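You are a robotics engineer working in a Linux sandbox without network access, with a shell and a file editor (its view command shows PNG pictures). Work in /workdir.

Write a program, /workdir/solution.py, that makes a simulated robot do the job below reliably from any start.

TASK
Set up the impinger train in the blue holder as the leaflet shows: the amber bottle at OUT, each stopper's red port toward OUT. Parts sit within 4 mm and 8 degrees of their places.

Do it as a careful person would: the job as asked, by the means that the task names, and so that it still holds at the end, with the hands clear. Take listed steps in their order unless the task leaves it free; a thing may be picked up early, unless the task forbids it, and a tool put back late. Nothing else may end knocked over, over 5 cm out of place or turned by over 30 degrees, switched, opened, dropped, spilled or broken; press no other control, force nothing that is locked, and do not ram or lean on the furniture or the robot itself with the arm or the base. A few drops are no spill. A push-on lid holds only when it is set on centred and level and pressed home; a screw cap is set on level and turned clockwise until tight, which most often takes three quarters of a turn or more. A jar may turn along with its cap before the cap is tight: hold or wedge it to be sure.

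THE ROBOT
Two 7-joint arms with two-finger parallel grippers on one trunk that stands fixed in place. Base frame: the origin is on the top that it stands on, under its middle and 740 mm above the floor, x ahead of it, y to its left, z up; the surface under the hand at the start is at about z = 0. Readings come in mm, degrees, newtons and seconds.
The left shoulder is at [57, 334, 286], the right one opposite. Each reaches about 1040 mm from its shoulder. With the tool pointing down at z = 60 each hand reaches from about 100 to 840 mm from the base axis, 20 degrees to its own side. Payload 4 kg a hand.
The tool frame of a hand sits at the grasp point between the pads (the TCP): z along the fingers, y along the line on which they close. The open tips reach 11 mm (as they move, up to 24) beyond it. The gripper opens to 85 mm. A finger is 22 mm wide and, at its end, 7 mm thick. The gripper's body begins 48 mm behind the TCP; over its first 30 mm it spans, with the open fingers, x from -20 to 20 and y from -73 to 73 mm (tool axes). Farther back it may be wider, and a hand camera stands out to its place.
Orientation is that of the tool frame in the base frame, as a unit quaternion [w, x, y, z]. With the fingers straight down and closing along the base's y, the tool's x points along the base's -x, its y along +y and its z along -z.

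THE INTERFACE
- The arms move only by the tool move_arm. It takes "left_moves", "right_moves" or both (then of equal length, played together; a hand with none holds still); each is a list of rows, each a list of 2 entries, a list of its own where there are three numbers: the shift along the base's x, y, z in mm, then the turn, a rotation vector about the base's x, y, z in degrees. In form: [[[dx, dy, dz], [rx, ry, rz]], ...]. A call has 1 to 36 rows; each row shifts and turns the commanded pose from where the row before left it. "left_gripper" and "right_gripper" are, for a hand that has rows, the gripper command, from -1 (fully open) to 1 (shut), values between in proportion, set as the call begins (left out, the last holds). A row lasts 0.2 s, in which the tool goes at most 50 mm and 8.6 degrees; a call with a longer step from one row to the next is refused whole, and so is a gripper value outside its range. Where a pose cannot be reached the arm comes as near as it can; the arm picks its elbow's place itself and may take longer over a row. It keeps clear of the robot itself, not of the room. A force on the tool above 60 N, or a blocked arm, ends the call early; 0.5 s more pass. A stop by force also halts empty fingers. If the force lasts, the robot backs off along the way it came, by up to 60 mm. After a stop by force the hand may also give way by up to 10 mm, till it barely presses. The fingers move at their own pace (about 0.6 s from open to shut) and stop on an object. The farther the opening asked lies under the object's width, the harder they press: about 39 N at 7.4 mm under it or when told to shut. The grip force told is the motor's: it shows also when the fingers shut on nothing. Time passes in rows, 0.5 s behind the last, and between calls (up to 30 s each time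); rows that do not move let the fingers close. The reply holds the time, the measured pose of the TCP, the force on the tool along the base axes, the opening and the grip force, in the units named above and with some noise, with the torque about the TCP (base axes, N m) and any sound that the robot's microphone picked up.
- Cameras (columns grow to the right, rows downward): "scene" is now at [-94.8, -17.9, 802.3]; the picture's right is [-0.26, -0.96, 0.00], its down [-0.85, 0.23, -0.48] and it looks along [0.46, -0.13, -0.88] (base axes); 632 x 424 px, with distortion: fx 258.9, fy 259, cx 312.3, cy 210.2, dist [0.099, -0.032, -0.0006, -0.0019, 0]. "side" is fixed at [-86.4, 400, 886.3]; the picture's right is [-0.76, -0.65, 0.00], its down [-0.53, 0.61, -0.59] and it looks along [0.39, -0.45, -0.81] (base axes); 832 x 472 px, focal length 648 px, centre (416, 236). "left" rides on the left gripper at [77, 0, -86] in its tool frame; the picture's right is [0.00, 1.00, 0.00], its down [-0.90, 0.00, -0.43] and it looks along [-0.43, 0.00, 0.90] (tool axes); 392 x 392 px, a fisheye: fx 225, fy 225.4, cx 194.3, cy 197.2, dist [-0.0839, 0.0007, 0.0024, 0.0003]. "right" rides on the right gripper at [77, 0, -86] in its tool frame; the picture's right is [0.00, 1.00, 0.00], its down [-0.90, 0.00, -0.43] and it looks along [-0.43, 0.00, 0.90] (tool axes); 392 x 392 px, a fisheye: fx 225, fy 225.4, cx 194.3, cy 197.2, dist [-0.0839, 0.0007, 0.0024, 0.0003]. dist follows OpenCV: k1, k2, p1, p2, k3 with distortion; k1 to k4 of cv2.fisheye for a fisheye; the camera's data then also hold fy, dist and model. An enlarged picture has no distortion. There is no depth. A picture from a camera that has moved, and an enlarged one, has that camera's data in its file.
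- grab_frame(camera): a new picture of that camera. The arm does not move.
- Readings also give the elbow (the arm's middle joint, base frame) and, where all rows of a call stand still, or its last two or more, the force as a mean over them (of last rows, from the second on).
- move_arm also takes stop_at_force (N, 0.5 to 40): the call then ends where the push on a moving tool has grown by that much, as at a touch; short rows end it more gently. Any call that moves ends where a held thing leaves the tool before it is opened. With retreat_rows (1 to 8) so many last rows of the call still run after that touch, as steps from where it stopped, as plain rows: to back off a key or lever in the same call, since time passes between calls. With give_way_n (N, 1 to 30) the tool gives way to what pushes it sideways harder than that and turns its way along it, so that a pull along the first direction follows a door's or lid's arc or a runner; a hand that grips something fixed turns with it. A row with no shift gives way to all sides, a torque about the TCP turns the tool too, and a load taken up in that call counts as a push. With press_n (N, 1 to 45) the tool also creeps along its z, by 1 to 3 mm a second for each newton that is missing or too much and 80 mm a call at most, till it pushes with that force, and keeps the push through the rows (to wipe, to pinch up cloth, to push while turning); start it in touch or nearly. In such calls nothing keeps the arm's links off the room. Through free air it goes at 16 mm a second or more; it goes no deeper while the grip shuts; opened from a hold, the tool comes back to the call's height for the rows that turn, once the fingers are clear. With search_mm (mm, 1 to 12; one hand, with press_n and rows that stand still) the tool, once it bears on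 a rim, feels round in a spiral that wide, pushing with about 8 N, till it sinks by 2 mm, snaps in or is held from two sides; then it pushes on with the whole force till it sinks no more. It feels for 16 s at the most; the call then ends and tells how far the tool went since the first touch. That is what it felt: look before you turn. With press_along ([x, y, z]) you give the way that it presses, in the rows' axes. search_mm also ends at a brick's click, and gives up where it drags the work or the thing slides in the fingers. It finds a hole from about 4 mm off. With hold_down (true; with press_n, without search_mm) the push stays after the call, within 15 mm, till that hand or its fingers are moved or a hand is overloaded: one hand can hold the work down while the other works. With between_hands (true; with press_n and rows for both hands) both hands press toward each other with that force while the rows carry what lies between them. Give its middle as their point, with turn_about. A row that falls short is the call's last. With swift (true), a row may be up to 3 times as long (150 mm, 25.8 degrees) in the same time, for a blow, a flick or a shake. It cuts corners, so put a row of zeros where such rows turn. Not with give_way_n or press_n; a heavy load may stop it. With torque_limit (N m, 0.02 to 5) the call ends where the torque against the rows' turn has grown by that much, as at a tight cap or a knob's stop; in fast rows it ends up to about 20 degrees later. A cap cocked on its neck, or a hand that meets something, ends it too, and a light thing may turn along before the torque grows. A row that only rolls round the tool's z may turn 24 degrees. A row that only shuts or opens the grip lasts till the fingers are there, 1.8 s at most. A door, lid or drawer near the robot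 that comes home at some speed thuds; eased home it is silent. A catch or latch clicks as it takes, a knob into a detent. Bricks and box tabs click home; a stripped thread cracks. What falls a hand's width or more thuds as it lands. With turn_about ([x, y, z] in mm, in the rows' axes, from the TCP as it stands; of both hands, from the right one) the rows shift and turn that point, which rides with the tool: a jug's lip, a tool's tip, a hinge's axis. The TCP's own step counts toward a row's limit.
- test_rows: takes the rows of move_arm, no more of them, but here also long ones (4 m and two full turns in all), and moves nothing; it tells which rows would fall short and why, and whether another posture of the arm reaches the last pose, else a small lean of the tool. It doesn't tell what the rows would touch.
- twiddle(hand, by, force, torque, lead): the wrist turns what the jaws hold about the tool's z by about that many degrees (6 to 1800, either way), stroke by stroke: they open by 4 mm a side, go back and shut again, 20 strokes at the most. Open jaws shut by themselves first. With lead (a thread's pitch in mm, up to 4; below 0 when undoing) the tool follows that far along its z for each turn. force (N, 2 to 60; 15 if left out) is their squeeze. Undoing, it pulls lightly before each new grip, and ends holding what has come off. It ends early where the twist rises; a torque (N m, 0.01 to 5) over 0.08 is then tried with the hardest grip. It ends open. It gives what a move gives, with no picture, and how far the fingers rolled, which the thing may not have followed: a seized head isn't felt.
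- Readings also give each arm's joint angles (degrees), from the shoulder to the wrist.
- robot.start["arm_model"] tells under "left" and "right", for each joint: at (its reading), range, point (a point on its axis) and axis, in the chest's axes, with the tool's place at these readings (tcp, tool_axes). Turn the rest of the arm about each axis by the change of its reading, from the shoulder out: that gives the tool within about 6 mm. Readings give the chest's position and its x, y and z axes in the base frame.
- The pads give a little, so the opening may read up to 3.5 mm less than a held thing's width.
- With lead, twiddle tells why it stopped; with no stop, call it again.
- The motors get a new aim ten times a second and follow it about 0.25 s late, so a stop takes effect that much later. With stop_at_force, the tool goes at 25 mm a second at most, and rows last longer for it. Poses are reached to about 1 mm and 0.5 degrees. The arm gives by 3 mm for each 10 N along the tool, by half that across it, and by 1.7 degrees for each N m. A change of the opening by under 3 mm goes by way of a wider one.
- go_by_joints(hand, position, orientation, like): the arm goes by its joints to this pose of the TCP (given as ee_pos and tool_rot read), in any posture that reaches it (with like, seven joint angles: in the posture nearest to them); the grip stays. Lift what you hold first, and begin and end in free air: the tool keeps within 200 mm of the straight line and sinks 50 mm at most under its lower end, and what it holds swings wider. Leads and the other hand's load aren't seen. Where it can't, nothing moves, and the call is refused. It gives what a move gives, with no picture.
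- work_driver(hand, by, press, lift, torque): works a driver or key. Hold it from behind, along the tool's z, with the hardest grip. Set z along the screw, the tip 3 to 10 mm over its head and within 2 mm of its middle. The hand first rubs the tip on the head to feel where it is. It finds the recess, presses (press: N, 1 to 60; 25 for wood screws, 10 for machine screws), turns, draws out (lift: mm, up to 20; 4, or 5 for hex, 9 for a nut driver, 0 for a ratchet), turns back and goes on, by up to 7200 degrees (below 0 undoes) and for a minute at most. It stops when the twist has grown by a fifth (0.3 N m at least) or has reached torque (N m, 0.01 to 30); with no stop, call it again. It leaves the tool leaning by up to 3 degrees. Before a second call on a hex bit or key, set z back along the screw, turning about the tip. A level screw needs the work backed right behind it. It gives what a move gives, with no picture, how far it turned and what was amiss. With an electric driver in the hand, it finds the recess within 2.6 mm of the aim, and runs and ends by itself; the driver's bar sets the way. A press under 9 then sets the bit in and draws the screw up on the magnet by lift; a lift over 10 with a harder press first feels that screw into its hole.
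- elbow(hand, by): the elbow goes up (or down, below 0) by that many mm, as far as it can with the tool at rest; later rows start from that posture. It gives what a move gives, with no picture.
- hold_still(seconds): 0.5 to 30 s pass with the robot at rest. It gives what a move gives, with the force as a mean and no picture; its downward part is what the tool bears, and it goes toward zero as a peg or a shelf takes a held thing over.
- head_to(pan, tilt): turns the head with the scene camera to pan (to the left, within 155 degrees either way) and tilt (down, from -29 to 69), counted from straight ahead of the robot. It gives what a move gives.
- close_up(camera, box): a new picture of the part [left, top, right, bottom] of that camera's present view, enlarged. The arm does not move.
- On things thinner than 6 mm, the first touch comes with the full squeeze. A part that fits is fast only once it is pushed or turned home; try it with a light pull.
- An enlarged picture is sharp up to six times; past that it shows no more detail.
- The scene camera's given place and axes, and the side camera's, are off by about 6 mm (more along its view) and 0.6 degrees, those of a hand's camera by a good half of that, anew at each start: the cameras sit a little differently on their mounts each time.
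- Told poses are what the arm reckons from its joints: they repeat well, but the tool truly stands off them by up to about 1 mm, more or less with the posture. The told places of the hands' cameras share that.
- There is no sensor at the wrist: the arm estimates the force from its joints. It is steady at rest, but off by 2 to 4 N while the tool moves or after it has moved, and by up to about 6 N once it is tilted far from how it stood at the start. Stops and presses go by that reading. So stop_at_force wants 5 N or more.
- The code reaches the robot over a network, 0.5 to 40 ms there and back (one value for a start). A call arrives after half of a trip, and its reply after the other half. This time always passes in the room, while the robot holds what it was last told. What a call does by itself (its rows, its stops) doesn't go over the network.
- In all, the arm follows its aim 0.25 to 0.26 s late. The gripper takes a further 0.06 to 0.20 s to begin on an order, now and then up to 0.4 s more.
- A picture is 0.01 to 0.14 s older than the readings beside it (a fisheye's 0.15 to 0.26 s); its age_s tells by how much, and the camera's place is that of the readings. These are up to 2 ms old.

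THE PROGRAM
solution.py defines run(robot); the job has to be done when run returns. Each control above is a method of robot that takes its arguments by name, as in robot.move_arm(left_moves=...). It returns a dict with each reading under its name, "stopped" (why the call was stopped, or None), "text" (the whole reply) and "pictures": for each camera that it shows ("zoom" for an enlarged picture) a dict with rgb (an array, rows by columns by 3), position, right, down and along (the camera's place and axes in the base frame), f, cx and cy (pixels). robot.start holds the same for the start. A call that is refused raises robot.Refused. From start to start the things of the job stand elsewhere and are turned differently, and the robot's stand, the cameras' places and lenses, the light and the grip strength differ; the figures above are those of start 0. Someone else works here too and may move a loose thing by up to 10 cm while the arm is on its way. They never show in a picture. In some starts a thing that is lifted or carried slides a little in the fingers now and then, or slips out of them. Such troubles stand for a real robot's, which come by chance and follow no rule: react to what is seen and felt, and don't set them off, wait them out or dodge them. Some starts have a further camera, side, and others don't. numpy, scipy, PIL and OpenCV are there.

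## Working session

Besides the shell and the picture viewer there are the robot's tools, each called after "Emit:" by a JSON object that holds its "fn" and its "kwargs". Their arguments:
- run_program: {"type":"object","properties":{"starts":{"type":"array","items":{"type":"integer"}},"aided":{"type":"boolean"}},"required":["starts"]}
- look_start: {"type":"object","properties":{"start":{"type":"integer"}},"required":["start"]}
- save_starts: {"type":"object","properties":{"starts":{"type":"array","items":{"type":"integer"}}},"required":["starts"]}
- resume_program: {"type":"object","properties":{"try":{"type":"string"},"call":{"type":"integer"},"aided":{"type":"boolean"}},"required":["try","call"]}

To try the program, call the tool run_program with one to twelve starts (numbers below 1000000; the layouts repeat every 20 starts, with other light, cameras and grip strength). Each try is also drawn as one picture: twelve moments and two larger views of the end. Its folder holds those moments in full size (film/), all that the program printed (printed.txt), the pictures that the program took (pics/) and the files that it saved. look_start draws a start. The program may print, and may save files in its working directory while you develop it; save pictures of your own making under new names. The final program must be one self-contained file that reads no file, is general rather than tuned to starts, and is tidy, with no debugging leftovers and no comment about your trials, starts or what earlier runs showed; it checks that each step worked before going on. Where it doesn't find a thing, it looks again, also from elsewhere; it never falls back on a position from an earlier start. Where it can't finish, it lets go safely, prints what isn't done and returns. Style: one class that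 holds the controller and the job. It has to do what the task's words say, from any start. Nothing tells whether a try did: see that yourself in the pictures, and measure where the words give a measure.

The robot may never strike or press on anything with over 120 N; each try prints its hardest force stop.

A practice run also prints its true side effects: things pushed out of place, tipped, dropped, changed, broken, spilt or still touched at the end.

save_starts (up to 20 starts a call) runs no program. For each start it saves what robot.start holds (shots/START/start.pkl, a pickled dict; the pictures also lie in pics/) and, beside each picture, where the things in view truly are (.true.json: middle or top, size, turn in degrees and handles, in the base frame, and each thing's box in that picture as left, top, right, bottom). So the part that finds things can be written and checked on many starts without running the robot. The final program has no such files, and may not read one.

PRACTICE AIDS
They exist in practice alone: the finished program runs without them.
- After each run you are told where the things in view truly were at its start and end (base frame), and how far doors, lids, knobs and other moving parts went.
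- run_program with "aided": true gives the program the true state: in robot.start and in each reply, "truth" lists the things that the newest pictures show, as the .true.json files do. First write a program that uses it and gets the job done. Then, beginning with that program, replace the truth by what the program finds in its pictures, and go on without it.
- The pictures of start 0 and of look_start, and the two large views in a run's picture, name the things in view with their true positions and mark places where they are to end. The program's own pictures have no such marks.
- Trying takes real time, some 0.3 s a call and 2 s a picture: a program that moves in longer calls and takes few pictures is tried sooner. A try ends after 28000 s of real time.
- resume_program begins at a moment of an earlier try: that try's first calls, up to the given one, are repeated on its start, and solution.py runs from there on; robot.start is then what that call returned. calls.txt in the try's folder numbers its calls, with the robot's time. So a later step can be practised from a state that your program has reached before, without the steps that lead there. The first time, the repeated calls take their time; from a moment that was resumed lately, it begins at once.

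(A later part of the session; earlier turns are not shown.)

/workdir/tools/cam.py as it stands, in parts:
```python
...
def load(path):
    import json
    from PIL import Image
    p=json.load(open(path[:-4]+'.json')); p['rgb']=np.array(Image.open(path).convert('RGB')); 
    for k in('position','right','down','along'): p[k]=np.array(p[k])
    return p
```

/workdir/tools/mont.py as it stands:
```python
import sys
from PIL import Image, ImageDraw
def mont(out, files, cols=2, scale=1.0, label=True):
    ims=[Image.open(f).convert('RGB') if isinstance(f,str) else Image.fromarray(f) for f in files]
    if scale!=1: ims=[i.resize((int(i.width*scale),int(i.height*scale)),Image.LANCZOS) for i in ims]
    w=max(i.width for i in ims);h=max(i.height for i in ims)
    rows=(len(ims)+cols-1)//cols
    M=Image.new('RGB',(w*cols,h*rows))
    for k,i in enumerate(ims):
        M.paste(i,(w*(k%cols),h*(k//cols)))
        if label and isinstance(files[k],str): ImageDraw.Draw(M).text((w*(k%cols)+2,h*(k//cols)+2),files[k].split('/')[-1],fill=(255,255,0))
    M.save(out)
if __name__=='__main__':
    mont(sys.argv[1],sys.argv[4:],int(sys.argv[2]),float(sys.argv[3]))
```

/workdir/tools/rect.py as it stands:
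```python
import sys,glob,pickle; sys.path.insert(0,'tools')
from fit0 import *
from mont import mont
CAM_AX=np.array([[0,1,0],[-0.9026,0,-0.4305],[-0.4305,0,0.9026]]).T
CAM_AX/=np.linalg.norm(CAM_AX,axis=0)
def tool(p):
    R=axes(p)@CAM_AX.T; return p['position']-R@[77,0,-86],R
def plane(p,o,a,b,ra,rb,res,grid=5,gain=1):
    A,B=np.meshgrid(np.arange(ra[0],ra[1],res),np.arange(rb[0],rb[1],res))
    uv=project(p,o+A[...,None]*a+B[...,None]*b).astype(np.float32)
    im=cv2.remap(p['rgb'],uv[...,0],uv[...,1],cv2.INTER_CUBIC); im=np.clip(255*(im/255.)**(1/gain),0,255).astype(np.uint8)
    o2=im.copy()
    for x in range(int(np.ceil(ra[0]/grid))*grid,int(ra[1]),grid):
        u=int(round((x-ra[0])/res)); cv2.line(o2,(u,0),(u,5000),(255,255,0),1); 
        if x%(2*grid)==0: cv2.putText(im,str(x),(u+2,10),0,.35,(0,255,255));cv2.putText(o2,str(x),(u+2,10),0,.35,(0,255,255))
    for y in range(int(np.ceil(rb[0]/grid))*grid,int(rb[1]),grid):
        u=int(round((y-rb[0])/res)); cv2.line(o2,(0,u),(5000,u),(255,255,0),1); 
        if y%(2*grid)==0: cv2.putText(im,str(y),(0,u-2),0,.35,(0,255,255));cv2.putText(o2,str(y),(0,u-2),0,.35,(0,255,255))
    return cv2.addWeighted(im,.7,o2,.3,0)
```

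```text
left t 41.2 None err [ 0.8 -0.6  0. ] rho 0 0 q [-0.8, -22.8, -36.7, 101.4, -13.6, 97.0, 30.0] [-107.0, 334.1, 672.1]
left t 43.8 None err [ 0.1  0.9 -0.4] rho 0 51 q [-65.0, -19.8, -94.0, 112.1, -21.4, 67.9, -21.2] [-13.8, 201.2, 680.1]
left t 46.8 None err [-0.4 -0.1 -0.4] rho 51 -55 q [-93.6, -10.2, -116.8, 111.8, -10.3, 63.8, 71.2] [50.2, 248.9, 698.9]
left t 50.9 None err [ 11.7 -15.1  -6.2] rho -55 0 q [-175.1, -28.0, -86.5, 76.8, -29.0, 103.0, 36.2] [261.0, 301.0, 654.0]
right t 54.5 None err [-0.3 -0.4  0.3] rho 90 0 q [-18.7, -21.1, -33.5, 101.5, -11.3, 95.9, 25.3] [-88.8, -286.0, 676.9]
right t 56.0 None err [ 0.3  0.3 -0.7] rho 0 0 q [-26.9, -0.3, -39.5, 89.8, -0.3, 90.6, 0.8] [51.1, -332.9, 706.9]
right t 59.0 None err [-0.5 -0.3 -0.3] rho 0 -65 q [36.9, 30.5, -45.2, 86.0, 22.4, 72.7, -84.9] [232.0, -210.1, 650.9]
right t 62.0 None err [ 0.7 -0.2  0.4] rho -65 35 q [13.7, 38.0, -70.4, 90.0, 36.4, 78.0, 2.1] [309.0, -279.1, 621.0]
right t 66.7 None err [-0.3  0.5 -0.2] rho 35 0 q [-84.7, 12.5, -44.7, 75.4, 8.7, 95.5, -8.5] [61.0, -417.0, 698.0]
{'move_arm': (20, np.float64(1.83)), 'go_by_joints': (2, np.float64(6.48)), 'close_up': (24, np.float64(1.25)), 'head_to': (1, np.float64(1.64)), 'grab_frame': (1, np.float64(1.29))}

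start 5: the program ran to its end; ended at 60 s after 44 calls; force stops 0; side effects: none; picture: runs/006_start5/film.png
truly, at the start (base frame, mm): clear impinger bottle middle [82.0, -82.0, 50.0], turned -20.0 degrees; impinger stopper middle [340.0, -13.0, 20.0], turned 2.0 degrees; dip tube middle [285.0, 160.0, 64.0], turned 90.0 degrees; clear impinger bottle middle [191.0, 104.0, 50.0], turned 7.0 degrees; impinger stopper middle [419.0, 13.0, 20.0], turned -4.0 degrees; dip tube middle [325.0, 160.0, 64.0], turned 90.0 degrees; clear impinger bottle middle [205.0, -33.0, 50.0], turned -2.0 degrees; impinger stopper middle [117.0, -440.0, 20.0], turned 38.0 degrees; dip tube middle [365.0, 160.0, 64.0], turned 90.0 degrees; amber impinger bottle middle [283.0, 73.0, 50.0], turned -67.0 degrees; impinger stopper middle [476.0, -539.0, 20.0], turned 83.0 degrees; dip tube middle [405.0, 160.0, 64.0], turned 90.0 degrees; glass bend middle [121.0, -626.0, 20.0], turned -119.0 degrees; glass bend middle [158.0, -351.0, 20.0], turned -11.0 degrees; glass bend middle [253.0, -270.0, 5.0], turned 160.0 degrees; inlet filter middle [238.0, -152.0, 23.0], turned -77.0 degrees
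truly, at the end (base frame, mm): clear impinger bottle middle [82.0, -82.0, 50.0], turned -20.0 degrees; impinger stopper middle [340.0, -13.0, 20.0], turned 2.0 degrees; dip tube middle [285.0, 160.0, 64.0], turned 90.0 degrees; clear impinger bottle middle [191.0, 104.0, 50.0], turned 7.0 degrees; impinger stopper middle [419.0, 13.0, 20.0], turned -4.0 degrees; dip tube middle [325.0, 160.0, 64.0], turned 90.0 degrees; clear impinger bottle middle [205.0, -33.0, 50.0], turned -2.0 degrees; impinger stopper middle [117.0, -440.0, 20.0], turned 38.0 degrees; dip tube middle [365.0, 160.0, 64.0], turned 90.0 degrees; amber impinger bottle middle [283.0, 73.0, 50.0], turned -67.0 degrees; impinger stopper middle [476.0, -539.0, 20.0], turned 83.0 degrees; dip tube middle [405.0, 160.0, 64.0], turned 90.0 degrees; glass bend middle [121.0, -626.0, 20.0], turned -119.0 degrees; glass bend middle [158.0, -351.0, 20.0], turned -11.0 degrees; glass bend middle [253.0, -270.0, 5.0], turned 160.0 degrees; inlet filter middle [238.0, -152.0, 23.0], turned -77.0 degrees
 399.7]
left_tool_rot: [0.0, -0.001, 1.0, 0.0]
left_ft_force: [-0.8, -0.2, -0.3]
left_moment: [0.01, -0.29, 0.12]
left_width: 85.2
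left_grip_force: 0.0
left_joint an [-51.2, 8.6, -0.8, 76.3, 0.2, 95.1, 90.2]
t: 20.1
left_ee_pos: [299.2, 620.3, 419.7]
left_tool_rot: [0.001, 0.941, -0.34, 0.002]
left_ft_force: [1.6, -0.6, 0.9]
left_moment: [-0.04, 0.14, 0.09]
left_width: 85.2
left_grip_force: 0.0
left_joint [-48.5, 8.6, 3.0, 76.4, -0.7, 95.0, 91.1]
left t 22.3 err [ 0.2 -0.1  0.1] [-0. -0. -0.] q [-48.5, 8.6, 2.9, 76.4, -0.7, 95.0, 91.1] F [1.0, -1.0, 0.7] w 39.6 0.0
left t 24.2 err [0.1 0.  0. ] [0. 0. 0.] q [-48.5, 8.6, 2.9, 76.4, -0.7, 95.0, 91.1] F [1.0, -1.0, 0.7] w 0.0 33.6
left t 25.9 err [-0.1  0.  -0.1] [0. 0. 0.] q [-48.5, 8.6, 2.9, 76.4, -0.7, 95.0, 91.1] F [0.8, -1.0, 0.7] w 84.8 0.1
right t 27.8 err [0. 0. 0.] [0. 0. 0.] q [-51.2, 8.6, -0.8, 76.3, 0.2, 95.1, 90.1] F [0.6, -1.3, -1.0] w 40.4 0.0
right t 29.7 err [0.1 0.  0. ] [0. 0. 0.] q [-51.2, 8.6, -0.8, 76.3, 0.2, 95.1, 90.1] F [0.6, -1.4, -1.0] w 0.0 29.0
right t 31.4 err [ 0.   0.  -0.1] [0. 0. 0.] q [-51.2, 8.6, -0.8, 76.3, 0.2, 95.0, 90.1] F [0.7, -1.4, -1.3] w 84.8 0.2
left t 36.7 None err [ 0.1 -0.1 -0.6] rho -90 0 q [-9.1, -24.7, -38.1, 101.5, -15.2, 97.9, 33.5] [-118.1, 308.0, 667.0]
left t 38.7 None err [ 1.  -0.3  0. ] rho 0 0 q [-19.5, 10.7, -59.6, 83.0, 9.2, 91.5, -9.8] [126.0, 362.0, 699.9]
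left t 42.0 None err [-1.1  0.  -0.6] rho 0 0 q [-68.3, 9.8, -22.0, 75.9, 3.7, 95.0, -3.4] [79.9, 395.9, 700.9]
right t 45.3 None err [ 0.3 -0.   0.4] rho 90 0 q [-62.0, -15.8, 0.3, 102.3, 0.2, 93.3, 0.2] [0.9, -231.2, 691.0]
right t 47.4 None err [-0.1 -0.2  0. ] rho 0 0 q [-43.3, 5.2, -15.2, 84.2, 1.4, 90.8, -1.6] [83.1, -359.0, 705.0]
right t 49.6 None err [-0.7  0.3 -0.2] rho 0 0 q [-17.4, 0.6, -35.4, 89.0, 0.4, 90.4, 0.2] [57.9, -336.0, 707.0]
right t 51.3 None err [-0.3 -0.2  0. ] rho 0 0 q [-11.5, -21.3, -33.7, 101.5, -11.7, 96.1, 25.8] [-94.1, -305.0, 676.9]
right t 53.2 None err [ 0.6  0.4 -0.5] rho 0 -32 q [-32.3, -10.7, -52.6, 123.0, -9.5, 63.8, -15.6] [-14.1, -291.9, 698.1]
right t 56.1 None err [ 0.1 -0.8 -0.2] rho -32 77 q [-24.2, -1.4, -35.5, 119.0, -1.0, 62.3, 78.8] [43.9, -330.0, 705.9]
right t 60.2 None err [-0.4 -0.1 -0.3] rho 77 0 q [-55.0, 8.7, -5.4, 76.3, 0.8, 95.0, -0.7] [91.9, -384.8, 702.0]
{'move_arm': (18, np.float64(1.79)), 'go_by_joints': (2, np.float64(6.8)), 'close_up': (22, np.float64(1.28)), 'head_to': (1, np.float64(1.3)), 'grab_frame': (1, np.float64(1.64))}

start 6: the program ran to its end; ended at 62 s after 48 calls; force stops 0; side effects: none; picture: runs/006_start6/film.png
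truly, at the start (base frame, mm): clear impinger bottle middle [207.0, 28.0, 50.0], turned 166.0 degrees; impinger stopper middle [400.0, 168.0, 20.0], turned -122.0 degrees; dip tube middle [285.0, 260.0, 64.0], turned 90.0 degrees; clear impinger bottle middle [119.0, 171.0, 50.0], turned -109.0 degrees; impinger stopper middle [549.0, 178.0, 20.0], turned -94.0 degrees; dip tube middle [325.0, 260.0, 64.0], turned 90.0 degrees; clear impinger bottle middle [382.0, 99.0, 50.0], turned 2.0 degrees; impinger stopper middle [201.0, -446.0, 20.0], turned 81.0 degrees; dip tube middle [365.0, 260.0, 64.0], turned 90.0 degrees; amber impinger bottle middle [189.0, 177.0, 50.0], turned -93.0 degrees; impinger stopper middle [378.0, -480.0, 20.0], turned -41.0 degrees; dip tube middle [405.0, 260.0, 64.0], turned 90.0 degrees; glass bend middle [438.0, -399.0, 20.0], turned -7.0 degrees; glass bend middle [159.0, -335.0, 20.0], turned 63.0 degrees; glass bend middle [387.0, -39.0, 20.0], turned 116.0 degrees; inlet filter middle [188.0, -149.0, 23.0], turned -167.0 degrees
truly, at the end (base frame, mm): clear impinger bottle middle [207.0, 28.0, 50.0], turned 166.0 degrees; impinger stopper middle [400.0, 168.0, 20.0], turned -122.0 degrees; dip tube middle [285.0, 260.0, 64.0], turned 90.0 degrees; clear impinger bottle middle [119.0, 171.0, 50.0], turned -109.0 degrees; impinger stopper middle [549.0, 178.0, 20.0], turned -94.0 degrees; dip tube middle [325.0, 260.0, 64.0], turned 90.0 degrees; clear impinger bottle middle [382.0, 99.0, 50.0], turned 2.0 degrees; impinger stopper middle [201.0, -446.0, 20.0], turned 81.0 degrees; dip tube middle [365.0, 260.0, 64.0], turned 90.0 degrees; amber impinger bottle middle [189.0, 177.0, 50.0], turned -93.0 degrees; impinger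 stopper middle [378.0, -480.0, 20.0], turned -41.0 degrees; dip tube middle [405.0, 260.0, 64.0], turned 90.0 degrees; glass bend middle [438.0, -399.0, 20.0], turned -7.0 degrees; glass bend middle [159.0, -335.0, 20.0], turned 63.0 degrees; glass bend middle [387.0, -39.0, 20.0], turned 116.0 degrees; inlet filter middle [188.0, -149.0, 23.0], turned -167.0 degrees
 620.8, 420.3]
left_tool_rot: [0.001, 0.941, -0.337, 0.0]
left_ft_force: [-0.4, -0.3, 0.7]
left_moment: [0.08, -0.01, 0.0]
left_width: 85.2
left_grip_force: 0.1
left_joint  [-49.3, 8.7, 1.9, 76.2, -0.4, 95.2, 90.5]
left t 16.5 err [ 0.1 -0.8 -0.1] [-0.  -0.  -0.1] q [-49.2, 8.6, 1.9, 76.3, -0.4, 95.1, 90.5] F [0.7, 0.3, -0.1] w 40.4 0.1
left t 18.5 err [ 0.   0.  -0.1] [0. 0. 0.] q [-49.2, 8.6, 1.9, 76.3, -0.4, 95.1, 90.5] F [0.3, -0.8, 0.1] w 0.0 27.5
left t 20.2 err [0. 0. 0.] [0. 0. 0.] q [-49.2, 8.6, 1.9, 76.3, -0.4, 95.1, 90.5] F [-0.7, -1.0, -0.1] w 85.2 0.1
right t 22.2 err [-1.   0.3  0.2] [0. 0. 0.] q [-48.8, 8.5, 2.2, 76.5, -0.3, 94.9, 90.6] F [1.3, 1.5, 1.6] w 40.4 0.1
right t 24.2 err [0. 0. 0.] [0. 0. 0.] q [-48.8, 8.5, 2.2, 76.5, -0.3, 94.9, 90.6] F [2.3, 0.9, 1.2] w 0.0 26.7
right t 26.0 err [0. 0. 0.] [0. 0. 0.] q [-48.8, 8.5, 2.2, 76.5, -0.4, 94.9, 90.6] F [2.0, 0.3, 0.9] w 85.2 0.1
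left t 31.1 None err [-0.2 -0.6 -0.1] rho -90 0 q [-17.2, -21.9, -35.5, 101.4, -12.4, 96.4, 27.2] [-95.0, 289.2, 675.0]
left t 32.9 None err [0.5 1.1 0. ] rho 0 0 q [-26.5, 0.4, -42.3, 89.2, 0.2, 90.4, 1.0] [54.8, 336.1, 707.0]
left t 35.9 None err [-0.7 -0.4  1. ] rho 0 66 q [39.7, 32.9, -44.3, 81.8, 23.0, 74.8, -85.4] [237.8, 192.0, 642.0]
left t 38.8 None err [ 0.3  0.2 -0.3] rho 66 -34 q [17.2, 39.6, -69.0, 86.8, 37.2, 79.1, 1.1] [315.2, 260.9, 613.9]
left t 43.7 None err [-0.2 -0.3 -0.5] rho -34 0 q [-84.2, 12.3, -43.8, 75.4, 8.5, 95.5, -8.4] [62.0, 415.9, 697.9]
right t 46.7 None err [0.4 0.2 0.4] rho 90 0 q [-53.7, -15.6, -5.7, 102.1, -1.3, 93.5, 3.2] [-12.0, -241.0, 691.1]
right t 48.6 None err [-0.1 -0.  -0.2] rho 0 0 q [-38.4, -0.2, -21.4, 89.7, 0.0, 90.4, 0.5] [53.2, -332.2, 707.0]
right t 50.8 None err [ 0.4  0.2 -0.6] rho 0 0 q [-9.3, 9.1, -47.8, 82.7, 6.8, 91.1, -7.5] [119.9, -346.9, 702.0]
right t 52.7 None err [-1.1 -0.2  0.1] rho 0 0 q [-2.0, -22.9, -36.3, 101.4, -13.5, 97.2, 29.5] [-107.0, -331.1, 671.9]
right t 55.2 None err [ 0.4 -0.7  0.2] rho -1 -48 q [-63.1, -15.4, -93.2, 114.2, -17.2, 66.0, -22.9] [-4.1, -230.1, 690.2]
right t 58.2 None err [ 0.1  0.2 -0.4] rho -48 58 q [-93.3, -8.5, -114.7, 113.4, -8.6, 63.3, 72.4] [50.2, -260.9, 701.0]
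right t 62.3 None err [11.7 14.5 -5.9] rho 58 0 q [-175.5, -27.1, -88.3, 76.6, -28.0, 102.8, 35.3] [256.1, -303.1, 657.1]
{'move_arm': (20, np.float64(1.81)), 'go_by_joints': (2, np.float64(4.92)), 'close_up': (24, np.float64(1.14)), 'head_to': (1, np.float64(0.77)), 'grab_frame': (1, np.float64(1.22))}

start 7: the program ran to its end; ended at 59 s after 48 calls; force stops 0; side effects: none; picture: runs/006_start7/film.png
truly, at the start (base frame, mm): clear impinger bottle middle [174.0, 151.0, 50.0], turned -161.0 degrees; impinger stopper middle [396.0, 47.0, 20.0], turned -92.0 degrees; dip tube middle [285.0, 260.0, 64.0], turned 90.0 degrees; clear impinger bottle middle [148.0, 260.0, 50.0], turned 96.0 degrees; impinger stopper middle [370.0, 180.0, 20.0], turned -110.0 degrees; dip tube middle [325.0, 260.0, 64.0], turned 90.0 degrees; clear impinger bottle middle [236.0, -3.0, 50.0], turned -132.0 degrees; impinger stopper middle [221.0, -466.0, 20.0], turned 19.0 degrees; dip tube middle [365.0, 260.0, 64.0], turned 90.0 degrees; amber impinger bottle middle [265.0, 126.0, 50.0], turned -89.0 degrees; impinger stopper middle [431.0, -516.0, 20.0], turned 175.0 degrees; dip tube middle [405.0, 260.0, 64.0], turned 90.0 degrees; glass bend middle [569.0, -374.0, 20.0], turned 37.0 degrees; glass bend middle [152.0, -395.0, 20.0], turned 49.0 degrees; glass bend middle [231.0, -107.0, 20.0], turned 164.0 degrees; inlet filter middle [461.0, -90.0, 23.0], turned 38.0 degrees
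truly, at the end (base frame, mm): clear impinger bottle middle [174.0, 151.0, 50.0], turned -161.0 degrees; impinger stopper middle [396.0, 47.0, 20.0], turned -92.0 degrees; dip tube middle [285.0, 260.0, 64.0], turned 90.0 degrees; clear impinger bottle middle [148.0, 260.0, 50.0], turned 96.0 degrees; impinger stopper middle [370.0, 180.0, 20.0], turned -110.0 degrees; dip tube middle [325.0, 260.0, 64.0], turned 90.0 degrees; clear impinger bottle middle [236.0, -3.0, 50.0], turned -132.0 degrees; impinger stopper middle [221.0, -466.0, 20.0], turned 19.0 degrees; dip tube middle [365.0, 260.0, 64.0], turned 90.0 degrees; amber impinger bottle middle [265.0, 126.0, 50.0], turned -89.0 degrees; impinger stopper middle [431.0, -516.0, 20.0], turned 175.0 degrees; dip tube middle [405.0, 260.0, 64.0], turned 90.0 degrees; glass bend middle [569.0, -374.0, 20.0], turned 37.0 degrees; glass bend middle [152.0, -395.0, 20.0], turned 49.0 degrees; glass bend middle [231.0, -107.0, 20.0], turned 164.0 degrees; inlet filter middle [461.0, -90.0, 23.0], turned 38.0 degrees
: [299.6, 620.5, 420.5]
left_tool_rot: [-0.001, 0.941, -0.338, 0.002]
left_ft_force: [-0.2, -2.3, 0.4]
left_moment: [0.08, -0.17, 0.01]
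left_width: 85.3
left_grip_force: 0.0
left_jo [-52.4, 8.6, -2.0, 76.3, 0.1, 95.0, 90.0]
left t 12.1 err [ 0.  -0.4 -0.3] [-0.1  0.  -0. ] q [-52.4, 8.6, -2.0, 76.4, 0.1, 94.9, 90.0] F [0.1, -1.6, 0.7] w 40.0 0.0
left t 14.1 err [0. 0. 0.] [0. 0. 0.] q [-52.4, 8.6, -2.0, 76.4, 0.1, 94.9, 90.0] F [0.0, -1.4, 1.1] w 0.0 30.7
left t 15.9 err [0. 0. 0.] [0. 0. 0.] q [-52.4, 8.6, -2.0, 76.4, 0.1, 94.9, 90.0] F [0.0, -1.7, 0.7] w 85.3 0.0
right t 18.1 err [0. 0. 0.] [0. 0. 0.] q [-53.4, 8.7, -3.6, 76.2, 0.5, 95.1, 89.5] F [0.4, -0.6, 1.8] w 40.5 0.0
right t 20.1 err [0. 0. 0.] [0. 0. 0.] q [-53.4, 8.7, -3.6, 76.2, 0.5, 95.1, 89.5] F [0.0, -0.3, 1.5] w 0.0 28.7
right t 22.1 err [ 0.   0.  -0.1] [0. 0. 0.] q [-53.5, 8.7, -3.6, 76.2, 0.5, 95.1, 89.5] F [-0.2, -0.6, 1.8] w 84.8 0.0
left t 27.3 None err [-0.1 -0.8  0.5] rho -90 0 q [-17.4, -22.0, -35.5, 101.3, -12.5, 96.6, 27.6] [-95.1, 288.0, 675.2]
left t 29.1 None err [ 0.3  1.  -0.4] rho 0 0 q [-27.2, 0.4, -42.8, 89.3, 0.0, 90.3, 0.9] [56.0, 336.0, 707.0]
left t 32.2 None err [-0.7 -1.1 -0.2] rho 0 66 q [40.0, 32.8, -43.9, 82.1, 23.1, 74.4, -85.3] [236.0, 191.0, 642.0]
left t 35.2 None err [0.8 1.1 0.6] rho 66 -34 q [16.9, 39.9, -69.9, 86.9, 37.8, 79.5, 0.5] [316.1, 262.0, 613.1]
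left t 40.0 None err [-0.6 -0.4  0.8] rho -34 0 q [-85.6, 12.8, -46.2, 75.1, 9.3, 95.9, -9.5] [59.1, 418.9, 696.8]
right t 43.0 None err [0.2 0.  0.4] rho 90 0 q [-54.8, -15.9, -6.2, 102.2, -1.7, 93.3, 3.8] [-11.0, -238.0, 689.9]
right t 44.9 None err [-0.4  0.2 -0.6] rho 0 0 q [-39.3, 0.0, -22.4, 89.6, 0.1, 90.6, 0.5] [53.9, -332.9, 707.0]
right t 47.1 None err [-0.5  0.5  0.4] rho 0 0 q [-9.8, 9.2, -48.6, 82.5, 7.0, 91.4, -7.6] [120.9, -348.0, 701.9]
right t 49.0 None err [-0.3 -1.3 -0.5] rho 0 0 q [-1.3, -22.7, -35.7, 101.6, -13.3, 96.9, 29.6] [-106.0, -332.9, 673.1]
right t 51.5 None err [1.3 0.5 0.1] rho 0 -48 q [-63.6, -15.8, -93.6, 114.0, -17.4, 66.1, -22.9] [-4.0, -227.1, 689.1]
right t 54.5 None err [-0.2 -0.2 -0.5] rho -48 58 q [-94.5, -8.2, -115.9, 113.3, -8.4, 63.4, 71.9] [51.1, -263.1, 701.1]
right t 58.5 None err [10.8 13.4 -4.2] rho 58 0 q [-175.6, -25.0, -91.7, 76.3, -25.4, 101.4, 32.4] [241.9, -304.0, 663.9]
{'move_arm': (20, np.float64(2.01)), 'go_by_joints': (2, np.float64(3.47)), 'close_up': (24, np.float64(1.17)), 'head_to': (1, np.float64(0.82)), 'grab_frame': (1, np.float64(1.84))}

start 8: the program ran to its end; ended at 68 s after 52 calls; force stops 0; side effects: none; picture: runs/006_start8/film.png
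truly, at the start (base frame, mm): clear impinger bottle middle [186.0, 49.0, 50.0], turned 56.0 degrees; impinger stopper middle [310.0, 227.0, 20.0], turned 57.0 degrees; dip tube middle [235.0, 410.0, 64.0], turned 90.0 degrees; clear impinger bottle middle [163.0, 323.0, 50.0], turned 77.0 degrees; impinger stopper middle [478.0, 343.0, 20.0], turned -173.0 degrees; dip tube middle [275.0, 410.0, 64.0], turned 90.0 degrees; clear impinger bottle middle [213.0, 224.0, 50.0], turned -13.0 degrees; impinger stopper middle [302.0, -316.0, 20.0], turned -159.0 degrees; dip tube middle [315.0, 410.0, 64.0], turned 90.0 degrees; amber impinger bottle middle [230.0, 321.0, 50.0], turned -103.0 degrees; impinger stopper middle [221.0, -400.0, 20.0], turned 149.0 degrees; dip tube middle [355.0, 410.0, 64.0], turned 90.0 degrees; glass bend middle [116.0, -43.0, 20.0], turned -42.0 degrees; glass bend middle [192.0, -341.0, 20.0], turned 176.0 degrees; glass bend middle [385.0, -41.0, 20.0], turned -38.0 degrees; inlet filter middle [183.0, -271.0, 23.0], turned 18.0 degrees
truly, at the end (base frame, mm): clear impinger bottle middle [186.0, 49.0, 50.0], turned 56.0 degrees; impinger stopper middle [310.0, 227.0, 20.0], turned 57.0 degrees; dip tube middle [235.0, 410.0, 64.0], turned 90.0 degrees; clear impinger bottle middle [163.0, 323.0, 50.0], turned 77.0 degrees; impinger stopper middle [478.0, 343.0, 20.0], turned -173.0 degrees; dip tube middle [275.0, 410.0, 64.0], turned 90.0 degrees; clear impinger bottle middle [213.0, 224.0, 50.0], turned -13.0 degrees; impinger stopper middle [302.0, -316.0, 20.0], turned -159.0 degrees; dip tube middle [315.0, 410.0, 64.0], turned 90.0 degrees; amber impinger bottle middle [230.0, 321.0, 50.0], turned -103.0 degrees; impinger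 stopper middle [221.0, -400.0, 20.0], turned 149.0 degrees; dip tube middle [355.0, 410.0, 64.0], turned 90.0 degrees; glass bend middle [116.0, -43.0, 20.0], turned -42.0 degrees; glass bend middle [192.0, -341.0, 20.0], turned 176.0 degrees; glass bend middle [385.0, -41.0, 20.0], turned -38.0 degrees; inlet filter middle [183.0, -271.0, 23.0], turned 18.0 degrees
 ] [0. 0. 0.] q [-51.0, 8.5, -0.5, 76.4, 0.0, 94.9, 90.1] F [-0.6, -2.0, -0.6] w 39.7 0.0
left t 23.8 err [ 0.   0.  -0.1] [0. 0. 0.] q [-51.0, 8.5, -0.5, 76.4, 0.0, 94.9, 90.1] F [-0.9, -2.3, -0.6] w 0.0 17.0
left t 25.5 err [0. 0. 0.] [0. 0. 0.] q [-51.0, 8.5, -0.5, 76.4, 0.0, 94.9, 90.1] F [-0.8, -2.6, -0.3] w 85.3 0.0
right t 27.9 err [ 0.   0.  -0.1] [0. 0. 0.] q [-50.1, 8.6, 0.6, 76.3, 0.0, 95.1, 90.4] F [1.3, 0.7, 1.3] w 40.5 0.0
right t 29.8 err [0.1 0.  0. ] [0. 0. 0.] q [-50.1, 8.6, 0.6, 76.3, 0.0, 95.1, 90.4] F [1.3, 0.8, 1.2] w 0.0 15.4
right t 31.5 err [ 0.   0.  -0.1] [-0.1 -0.   0. ] q [-50.1, 8.6, 0.6, 76.3, 0.0, 95.0, 90.4] F [1.3, 0.6, 1.9] w 85.3 0.1
left t 34.9 None err [-0.5 -0.3 -0.5] rho -90 0 q [-43.8, -16.4, -14.9, 102.2, -4.3, 93.5, 9.1] [-30.8, 251.1, 688.9]
left t 36.2 None err [ 0.8 -0.4  0.2] rho 0 0 q [-35.2, -2.0, -27.3, 91.1, -0.9, 90.7, 1.8] [41.9, 325.0, 705.8]
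left t 38.6 None err [-0.8  0.4  0.5] rho 0 0 q [2.0, 16.1, -50.2, 76.3, 12.5, 93.0, -12.6] [172.1, 334.0, 691.0]
left t 40.5 None err [ 0.4  0.  -0.2] rho 0 0 q [1.2, -17.9, -44.3, 98.2, -12.6, 94.5, 24.5] [-74.0, 340.0, 685.1]
left t 43.1 None err [0.4 0.2 0.5] rho -1 63 q [-56.5, -23.3, -95.1, 109.6, -24.9, 70.2, -30.4] [-44.8, 193.0, 670.0]
left t 46.0 None err [-0.5  0.5  1.2] rho 64 -42 q [-79.8, -9.1, -116.8, 112.4, -9.2, 63.6, 57.0] [33.1, 262.0, 700.1]
left t 50.0 None err [ 12.8 -15.   -5.6] rho -42 0 q [-175.2, -26.0, -90.1, 76.5, -26.6, 101.7, 32.8] [247.9, 301.9, 661.1]
right t 52.9 None err [-0.9  0.3 -0.3] rho 90 0 q [-27.0, -18.9, -28.1, 101.8, -9.0, 94.8, 19.2] [-66.9, -271.8, 682.9]
right t 54.2 None err [ 0.8 -0.6  0.5] rho 0 0 q [-30.0, -1.9, -33.8, 90.9, -1.0, 90.8, 2.2] [42.0, -327.1, 706.2]
right t 56.7 None err [-0.2  0.3 -0.6] rho 0 0 q [16.0, 25.4, -50.5, 65.8, 19.4, 97.3, -16.2] [231.0, -289.0, 667.9]
right t 58.6 None err [-1.5 -0.6 -0.2] rho 0 0 q [10.3, 1.3, -63.6, 88.9, 1.2, 90.5, -0.3] [64.9, -338.0, 707.0]
right t 61.1 None err [ 1.4 -0.1  0.6] rho 0 -69 q [35.9, 21.0, -43.9, 98.1, 15.5, 67.2, -84.2] [183.1, -250.0, 680.0]
right t 64.0 None err [-0.1  0.3 -0.2] rho -69 33 q [7.2, 26.8, -70.1, 102.4, 26.9, 69.8, 5.2] [244.0, -316.9, 664.0]
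right t 68.3 None err [-0.5  0.1 -0.1] rho 34 0 q [-76.3, 10.9, -32.9, 75.5, 5.9, 95.4, -6.2] [72.1, -406.0, 700.0]
{'move_arm': (22, np.float64(1.93)), 'go_by_joints': (2, np.float64(6.98)), 'close_up': (26, np.float64(1.32)), 'head_to': (1, np.float64(1.32)), 'grab_frame': (1, np.float64(1.17))}

start 9: the program ran to its end; ended at 63 s after 48 calls; force stops 0; side effects: none; picture: runs/006_start9/film.png
truly, at the start (base frame, mm): clear impinger bottle middle [194.0, 182.0, 50.0], turned 46.0 degrees; impinger stopper middle [459.0, 124.0, 20.0], turned 169.0 degrees; dip tube middle [285.0, 460.0, 64.0], turned 90.0 degrees; clear impinger bottle middle [115.0, 218.0, 50.0], turned -117.0 degrees; impinger stopper middle [424.0, 352.0, 20.0], turned -133.0 degrees; dip tube middle [325.0, 460.0, 64.0], turned 90.0 degrees; clear impinger bottle middle [372.0, 194.0, 50.0], turned 55.0 degrees; impinger stopper middle [141.0, -219.0, 20.0], turned 90.0 degrees; dip tube middle [365.0, 460.0, 64.0], turned 90.0 degrees; amber impinger bottle middle [415.0, 274.0, 50.0], turned -59.0 degrees; impinger stopper middle [330.0, -266.0, 20.0], turned 105.0 degrees; dip tube middle [405.0, 460.0, 64.0], turned 90.0 degrees; glass bend middle [484.0, -210.0, 20.0], turned -88.0 degrees; glass bend middle [456.0, 19.0, 20.0], turned 34.0 degrees; glass bend middle [448.0, -57.0, 20.0], turned 168.0 degrees; inlet filter middle [387.0, 32.0, 23.0], turned 39.0 degrees
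truly, at the end (base frame, mm): clear impinger bottle middle [194.0, 182.0, 50.0], turned 46.0 degrees; impinger stopper middle [459.0, 124.0, 20.0], turned 169.0 degrees; dip tube middle [285.0, 460.0, 64.0], turned 90.0 degrees; clear impinger bottle middle [115.0, 218.0, 50.0], turned -117.0 degrees; impinger stopper middle [424.0, 352.0, 20.0], turned -133.0 degrees; dip tube middle [325.0, 460.0, 64.0], turned 90.0 degrees; clear impinger bottle middle [372.0, 194.0, 50.0], turned 55.0 degrees; impinger stopper middle [141.0, -219.0, 20.0], turned 90.0 degrees; dip tube middle [365.0, 460.0, 64.0], turned 90.0 degrees; amber impinger bottle middle [415.0, 274.0, 50.0], turned -59.0 degrees; impinger stopper middle [330.0, -266.0, 20.0], turned 105.0 degrees; dip tube middle [405.0, 460.0, 64.0], turned 90.0 degrees; glass bend middle [484.0, -210.0, 20.0], turned -88.0 degrees; glass bend middle [456.0, 19.0, 20.0], turned 34.0 degrees; glass bend middle [448.0, -57.0, 20.0], turned 168.0 degrees; inlet filter middle [387.0, 32.0, 23.0], turned 39.0 degrees
, 419.9]
left_tool_rot: [0.0, 0.941, -0.338, 0.001]
left_ft_force: [-0.3, -1.3, -0.7]
left_moment: [0.45, 0.06, -0.1]
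left_width: 85.1
left_grip_force: 0.1
left_joint [-50.1, 8.4, 0.7, 76.6, -0.2, 94.8, 90.4]
left t 17.6 err [0. 0. 0.] [0. 0. 0.] q [-50.8, 8.6, -0.2, 76.3, 0.0, 95.0, 90.1] F [0.0, -0.5, 0.2] w 39.6 0.0
left t 19.6 err [0.  0.1 0. ] [0. 0. 0.] q [-50.8, 8.6, -0.2, 76.3, 0.0, 95.0, 90.1] F [-0.2, -0.6, -0.3] w 0.0 18.5
left t 21.4 err [ 0.  -0.1  0. ] [0. 0. 0.] q [-50.8, 8.6, -0.2, 76.3, 0.0, 95.0, 90.1] F [-0.3, -0.2, -0.1] w 85.1 0.0
right t 23.4 err [0. 0. 0.] [0. 0. 0.] q [-50.1, 8.4, 0.7, 76.6, -0.1, 94.7, 90.4] F [2.0, -1.2, -2.4] w 40.3 0.1
right t 25.4 err [0. 0. 0.] [0. 0. 0.] q [-50.1, 8.4, 0.7, 76.6, -0.1, 94.7, 90.4] F [1.7, -1.1, -2.4] w 0.0 15.7
right t 27.2 err [ 0.1  0.1 -0.1] [0. 0. 0.] q [-50.0, 8.4, 0.7, 76.6, -0.1, 94.7, 90.4] F [1.7, -0.8, -1.7] w 85.1 0.1
left t 31.3 None err [-0.1 -0.  -0.4] rho -90 0 q [-52.3, -16.0, -8.3, 102.3, -2.2, 93.2, 5.1] [-15.9, 241.1, 690.0]
left t 33.1 None err [-0.1  0.1  0.7] rho 0 0 q [-38.3, -1.0, -23.8, 90.2, -0.2, 90.6, 0.7] [48.8, 329.1, 706.1]
left t 35.4 None err [ 0.1 -0.2 -0.5] rho 0 0 q [-6.5, 11.1, -49.0, 81.1, 8.3, 91.5, -8.7] [135.0, 345.8, 699.9]
left t 37.4 None err [-0.1  0.5  0.4] rho 0 0 q [-0.9, -23.0, -36.5, 101.4, -13.7, 97.3, 30.0] [-108.0, 334.0, 672.0]
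left t 40.0 None err [ 0.6  0.5 -0.8] rho 0 51 q [-65.7, -20.0, -94.5, 111.9, -21.6, 68.2, -20.3] [-13.0, 198.0, 679.1]
left t 43.0 None err [-0.5  0.   0.8] rho 50 -55 q [-93.8, -10.3, -117.0, 111.6, -10.3, 64.2, 70.6] [50.9, 249.0, 699.1]
left t 47.0 None err [ 12.  -13.4  -4.8] rho -54 0 q [-175.2, -25.6, -90.5, 76.6, -26.3, 101.4, 33.0] [246.2, 303.2, 662.9]
right t 50.5 None err [-0.4 -0.4 -0.1] rho 90 0 q [-19.7, -21.2, -33.8, 101.5, -11.7, 96.1, 25.9] [-87.7, -284.0, 677.2]
right t 52.1 None err [0.1 0.4 0.2] rho 0 0 q [-27.8, -0.3, -40.6, 89.6, -0.2, 90.8, 0.5] [51.0, -332.9, 706.8]
right t 55.1 None err [-0.6  0.1 -0.9] rho -1 -65 q [36.6, 30.5, -45.5, 86.3, 22.4, 72.4, -84.7] [232.8, -211.0, 651.3]
right t 58.1 None err [ 0.9 -0.4  0.7] rho -65 35 q [13.5, 38.2, -70.6, 89.8, 36.5, 78.2, 2.1] [309.9, -280.2, 619.8]
right t 62.7 None err [-0.4  0.5  0.2] rho 35 0 q [-84.6, 12.5, -44.4, 75.2, 8.5, 95.7, -8.7] [60.9, -417.0, 698.0]
{'move_arm': (20, np.float64(2.0)), 'go_by_joints': (2, np.float64(5.45)), 'close_up': (24, np.float64(1.3)), 'head_to': (1, np.float64(1.42)), 'grab_frame': (1, np.float64(1.13))}
```

```bash
cd /workdir; cut -c1-220 runs/006_start3/printed.txt
```

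```text
left t 1.4 err [-0.3  0.5  0.1] [0. 0. 0.] q [49.1, 41.2, 8.3, 28.8, -5.8, 110.2, 135.1] F [-1.6, -1.4, 1.3] w 85.3 0.1
right t 2.5 err [-0.7  0.  -0.1] [0. 0. 0.] q [-3.0, 1.5, 21.7, 88.0, -0.6, 90.5, -155.0] F [-0.2, -0.4, 0.1] w 85.3 0.0
t: 15.5
left_ee_pos: [450.7, -89.8, 399.9]
left_tool_rot: [0.0, -0.001, 1.0, 0.0]
left_ft_force: [-0.4, -0.6, 0.1]
left_moment: [0.1, -0.07, -0.02]
left_width: 85.3
left_grip_force: 0.0
left_joint ang [-49.0, 8.5, 1.9, 76.4, -0.3, 94.9, 90.2]
t: 20.7
left_ee_pos: [299.6, 620.3, 420.2]
left_tool_rot: [-0.001, 0.941, -0.339, 0.0]
left_ft_force: [-0.4, -1.4, -0.1]
left_moment: [0.21, 0.09, 0.06]
left_width: 85.3
left_grip_force: 0.0
left_join [-48.4, 8.5, 2.8, 76.4, -0.4, 95.0, 90.7]
left t 22.7 err [ 0.9 -0.4 -0.3] [-0.1  0.  -0. ] q [-48.3, 8.5, 2.7, 76.4, -0.4, 95.0, 90.6] F [-0.2, -1.4, 0.4] w 40.5 0.1
left t 24.6 err [0. 0. 0.] [0. 0. 0.] q [-48.3, 8.5, 2.7, 76.4, -0.4, 95.0, 90.6] F [-0.2, -1.8, -0.3] w 0.0 30.3
left t 26.4 err [-0.1  0.  -0.1] [0. 0. 0.] q [-48.3, 8.5, 2.7, 76.5, -0.4, 95.0, 90.6] F [-0.4, -1.9, -0.4] w 85.3 0.0
right t 28.6 err [-0.1  0.   0. ] [-0.   0.   0.4] q [-49.0, 8.5, 1.9, 76.4, -0.3, 94.9, 90.6] F [0.3, -1.0, 1.8] w 40.5 0.1
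right t 30.6 err [0. 0. 0.] [0. 0. 0.] q [-49.0, 8.5, 1.9, 76.4, -0.3, 94.9, 90.6] F [0.4, -1.0, 1.4] w 0.0 31.1
right t 32.3 err [ 0.   0.  -0.1] [0. 0. 0.] q [-49.0, 8.5, 1.9, 76.4, -0.3, 94.9, 90.6] F [0.2, -1.1, 1.5] w 85.3 0.0
left t 36.6 None err [-0.4  0.3 -0.4] rho -90 0 q [-44.2, 8.7, 8.1, 76.3, -1.4, 95.3, 1.5] [103.0, 378.9, 701.9]
right t 40.2 None err [-0.6 -0.4  0.7] rho 90 0 q [-56.2, 4.1, 21.5, 85.3, -1.8, 90.8, 2.5] [73.0, -360.0, 705.0]
right t 42.3 None err [ 0.4  0.9 -0.7] rho 0 0 q [-43.7, 22.5, 7.3, 61.2, -2.6, 96.4, 2.0] [174.1, -445.9, 673.9]
right t 44.6 None err [ 0.3 -0.2  0.7] rho 0 0 q [-20.8, -1.6, -8.2, 90.9, 0.0, 90.6, 0.4] [46.0, -331.0, 706.0]
right t 46.2 None err [-0.8 -0.2 -0.1] rho 0 0 q [-34.2, -15.7, 1.6, 102.3, 0.4, 93.5, -0.1] [-37.1, -271.0, 691.1]
right t 49.6 None err [ 0.1  0.  -0.2] rho 0 0 q [4.3, -21.7, -35.4, 101.4, -12.3, 96.5, 27.2] [-98.0, -348.9, 674.9]
right t 51.6 None err [ 1.2 -0.5  0. ] rho 0 0 q [-1.4, 11.3, -44.4, 80.1, 8.0, 91.7, -8.3] [138.0, -339.1, 699.1]
right t 54.4 None err [-1.5  0.5 -0.2] rho 0 22 q [-40.6, -9.8, -14.7, 126.1, -2.8, 63.4, 27.8] [1.0, -287.0, 700.0]
right t 57.4 None err [ 0.9 -0.5 -0.2] rho 23 119 q [-35.6, 2.3, -6.7, 115.6, 0.2, 62.3, 118.4] [69.8, -343.9, 705.9]
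right t 61.5 None err [-0.4  0.  -0.3] rho 118 0 q [-40.9, 8.5, 12.2, 76.7, -2.1, 95.0, 2.5] [104.0, -375.9, 701.9]
{'move_arm': (18, np.float64(1.86)), 'go_by_joints': (2, np.float64(7.71)), 'close_up': (22, np.float64(1.29)), 'head_to': (1, np.float64(1.49)), 'grab_frame': (1, np.float64(1.44))}
```

```bash
cd /workdir; ls runs runs/006_start0; python3 -c "
import sys; sys.path.insert(0,'tools')
from rect import *
ims=[]
for st in (0,2,5,8):
    T=pickle.load(open(f'runs/006_start{st}/tags.pkl','rb'))
    ims+=[t[2]['rgb'] for t in T if t[0].startswith('pad')]
mont('tmp/a.png',ims,8,.5)
import json
for s in range(20):
    for f in glob.glob(f'shots/{s}/pics/*.true.json'):
        for t in json.load(open(f))['things']:
            if t['tilt']: print(s,t)
"
```

```text
runs:
002_start0
003_start0
004_start0
005_start0
005_start20
006_start0
006_start1
006_start2
006_start3
006_start4
006_start5
006_start6
006_start7
006_start8
006_start9

runs/006_start0:
calls.txt
film
film.png
log.pkl
pics
printed.txt
solution.py
tags.pkl
5 {'name': 'glass bend', 'centre': [253.0, -270.0, 5.0], 'size': [54.0, 12.0, 40.0], 'yaw': 160.0, 'tilt': 85, 'foot_top_z': [-3.0, 13.0], 'box': [394, 276, 422, 296]}
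5 {'name': 'glass bend', 'centre': [253.0, -270.0, 5.0], 'size': [54.0, 12.0, 40.0], 'yaw': 160.0, 'tilt': 85, 'foot_top_z': [-3.0, 13.0], 'box': [338, 199, 352, 214]}
5 {'name': 'glass bend', 'centre': [253.0, -270.0, 5.0], 'size': [54.0, 12.0, 40.0], 'yaw': 160.0, 'tilt': 85, 'foot_top_z': [-3.0, 13.0], 'box': [304, 58, 332, 88]}
5 {'name': 'glass bend', 'centre': [253.0, -270.0, 5.0], 'size': [54.0, 12.0, 40.0], 'yaw': 160.0, 'tilt': 85, 'foot_top_z': [-3.0, 13.0], 'box': [54, 70, 82, 108]}
19 {'name': 'inlet filter', 'centre': [414.0, -179.0, 11.0], 'size': [23.0, 23.0, 46.0], 'yaw': 90.0, 'tilt': 90, 'foot_top_z': [-5.0, 27.0], 'box': [443, 187, 457, 200]}
19 {'name': 'inlet filter', 'centre': [414.0, -179.0, 11.0], 'size': [23.0, 23.0, 46.0], 'yaw': 90.0, 'tilt': 90, 'foot_top_z': [-5.0, 27.0], 'box': [352, 155, 360, 169]}
19 {'name': 'inlet filter', 'centre': [414.0, -179.0, 11.0], 'size': [23.0, 23.0, 46.0], 'yaw': 90.0, 'tilt': 90, 'foot_top_z': [-5.0, 27.0], 'box': [213, 85, 229, 111]}
19 {'name': 'inlet filter', 'centre': [414.0, -179.0, 11.0], 'size': [23.0, 23.0, 46.0], 'yaw': 90.0, 'tilt': 90, 'foot_top_z': [-5.0, 27.0], 'box': [28, 142, 39, 163]}
```

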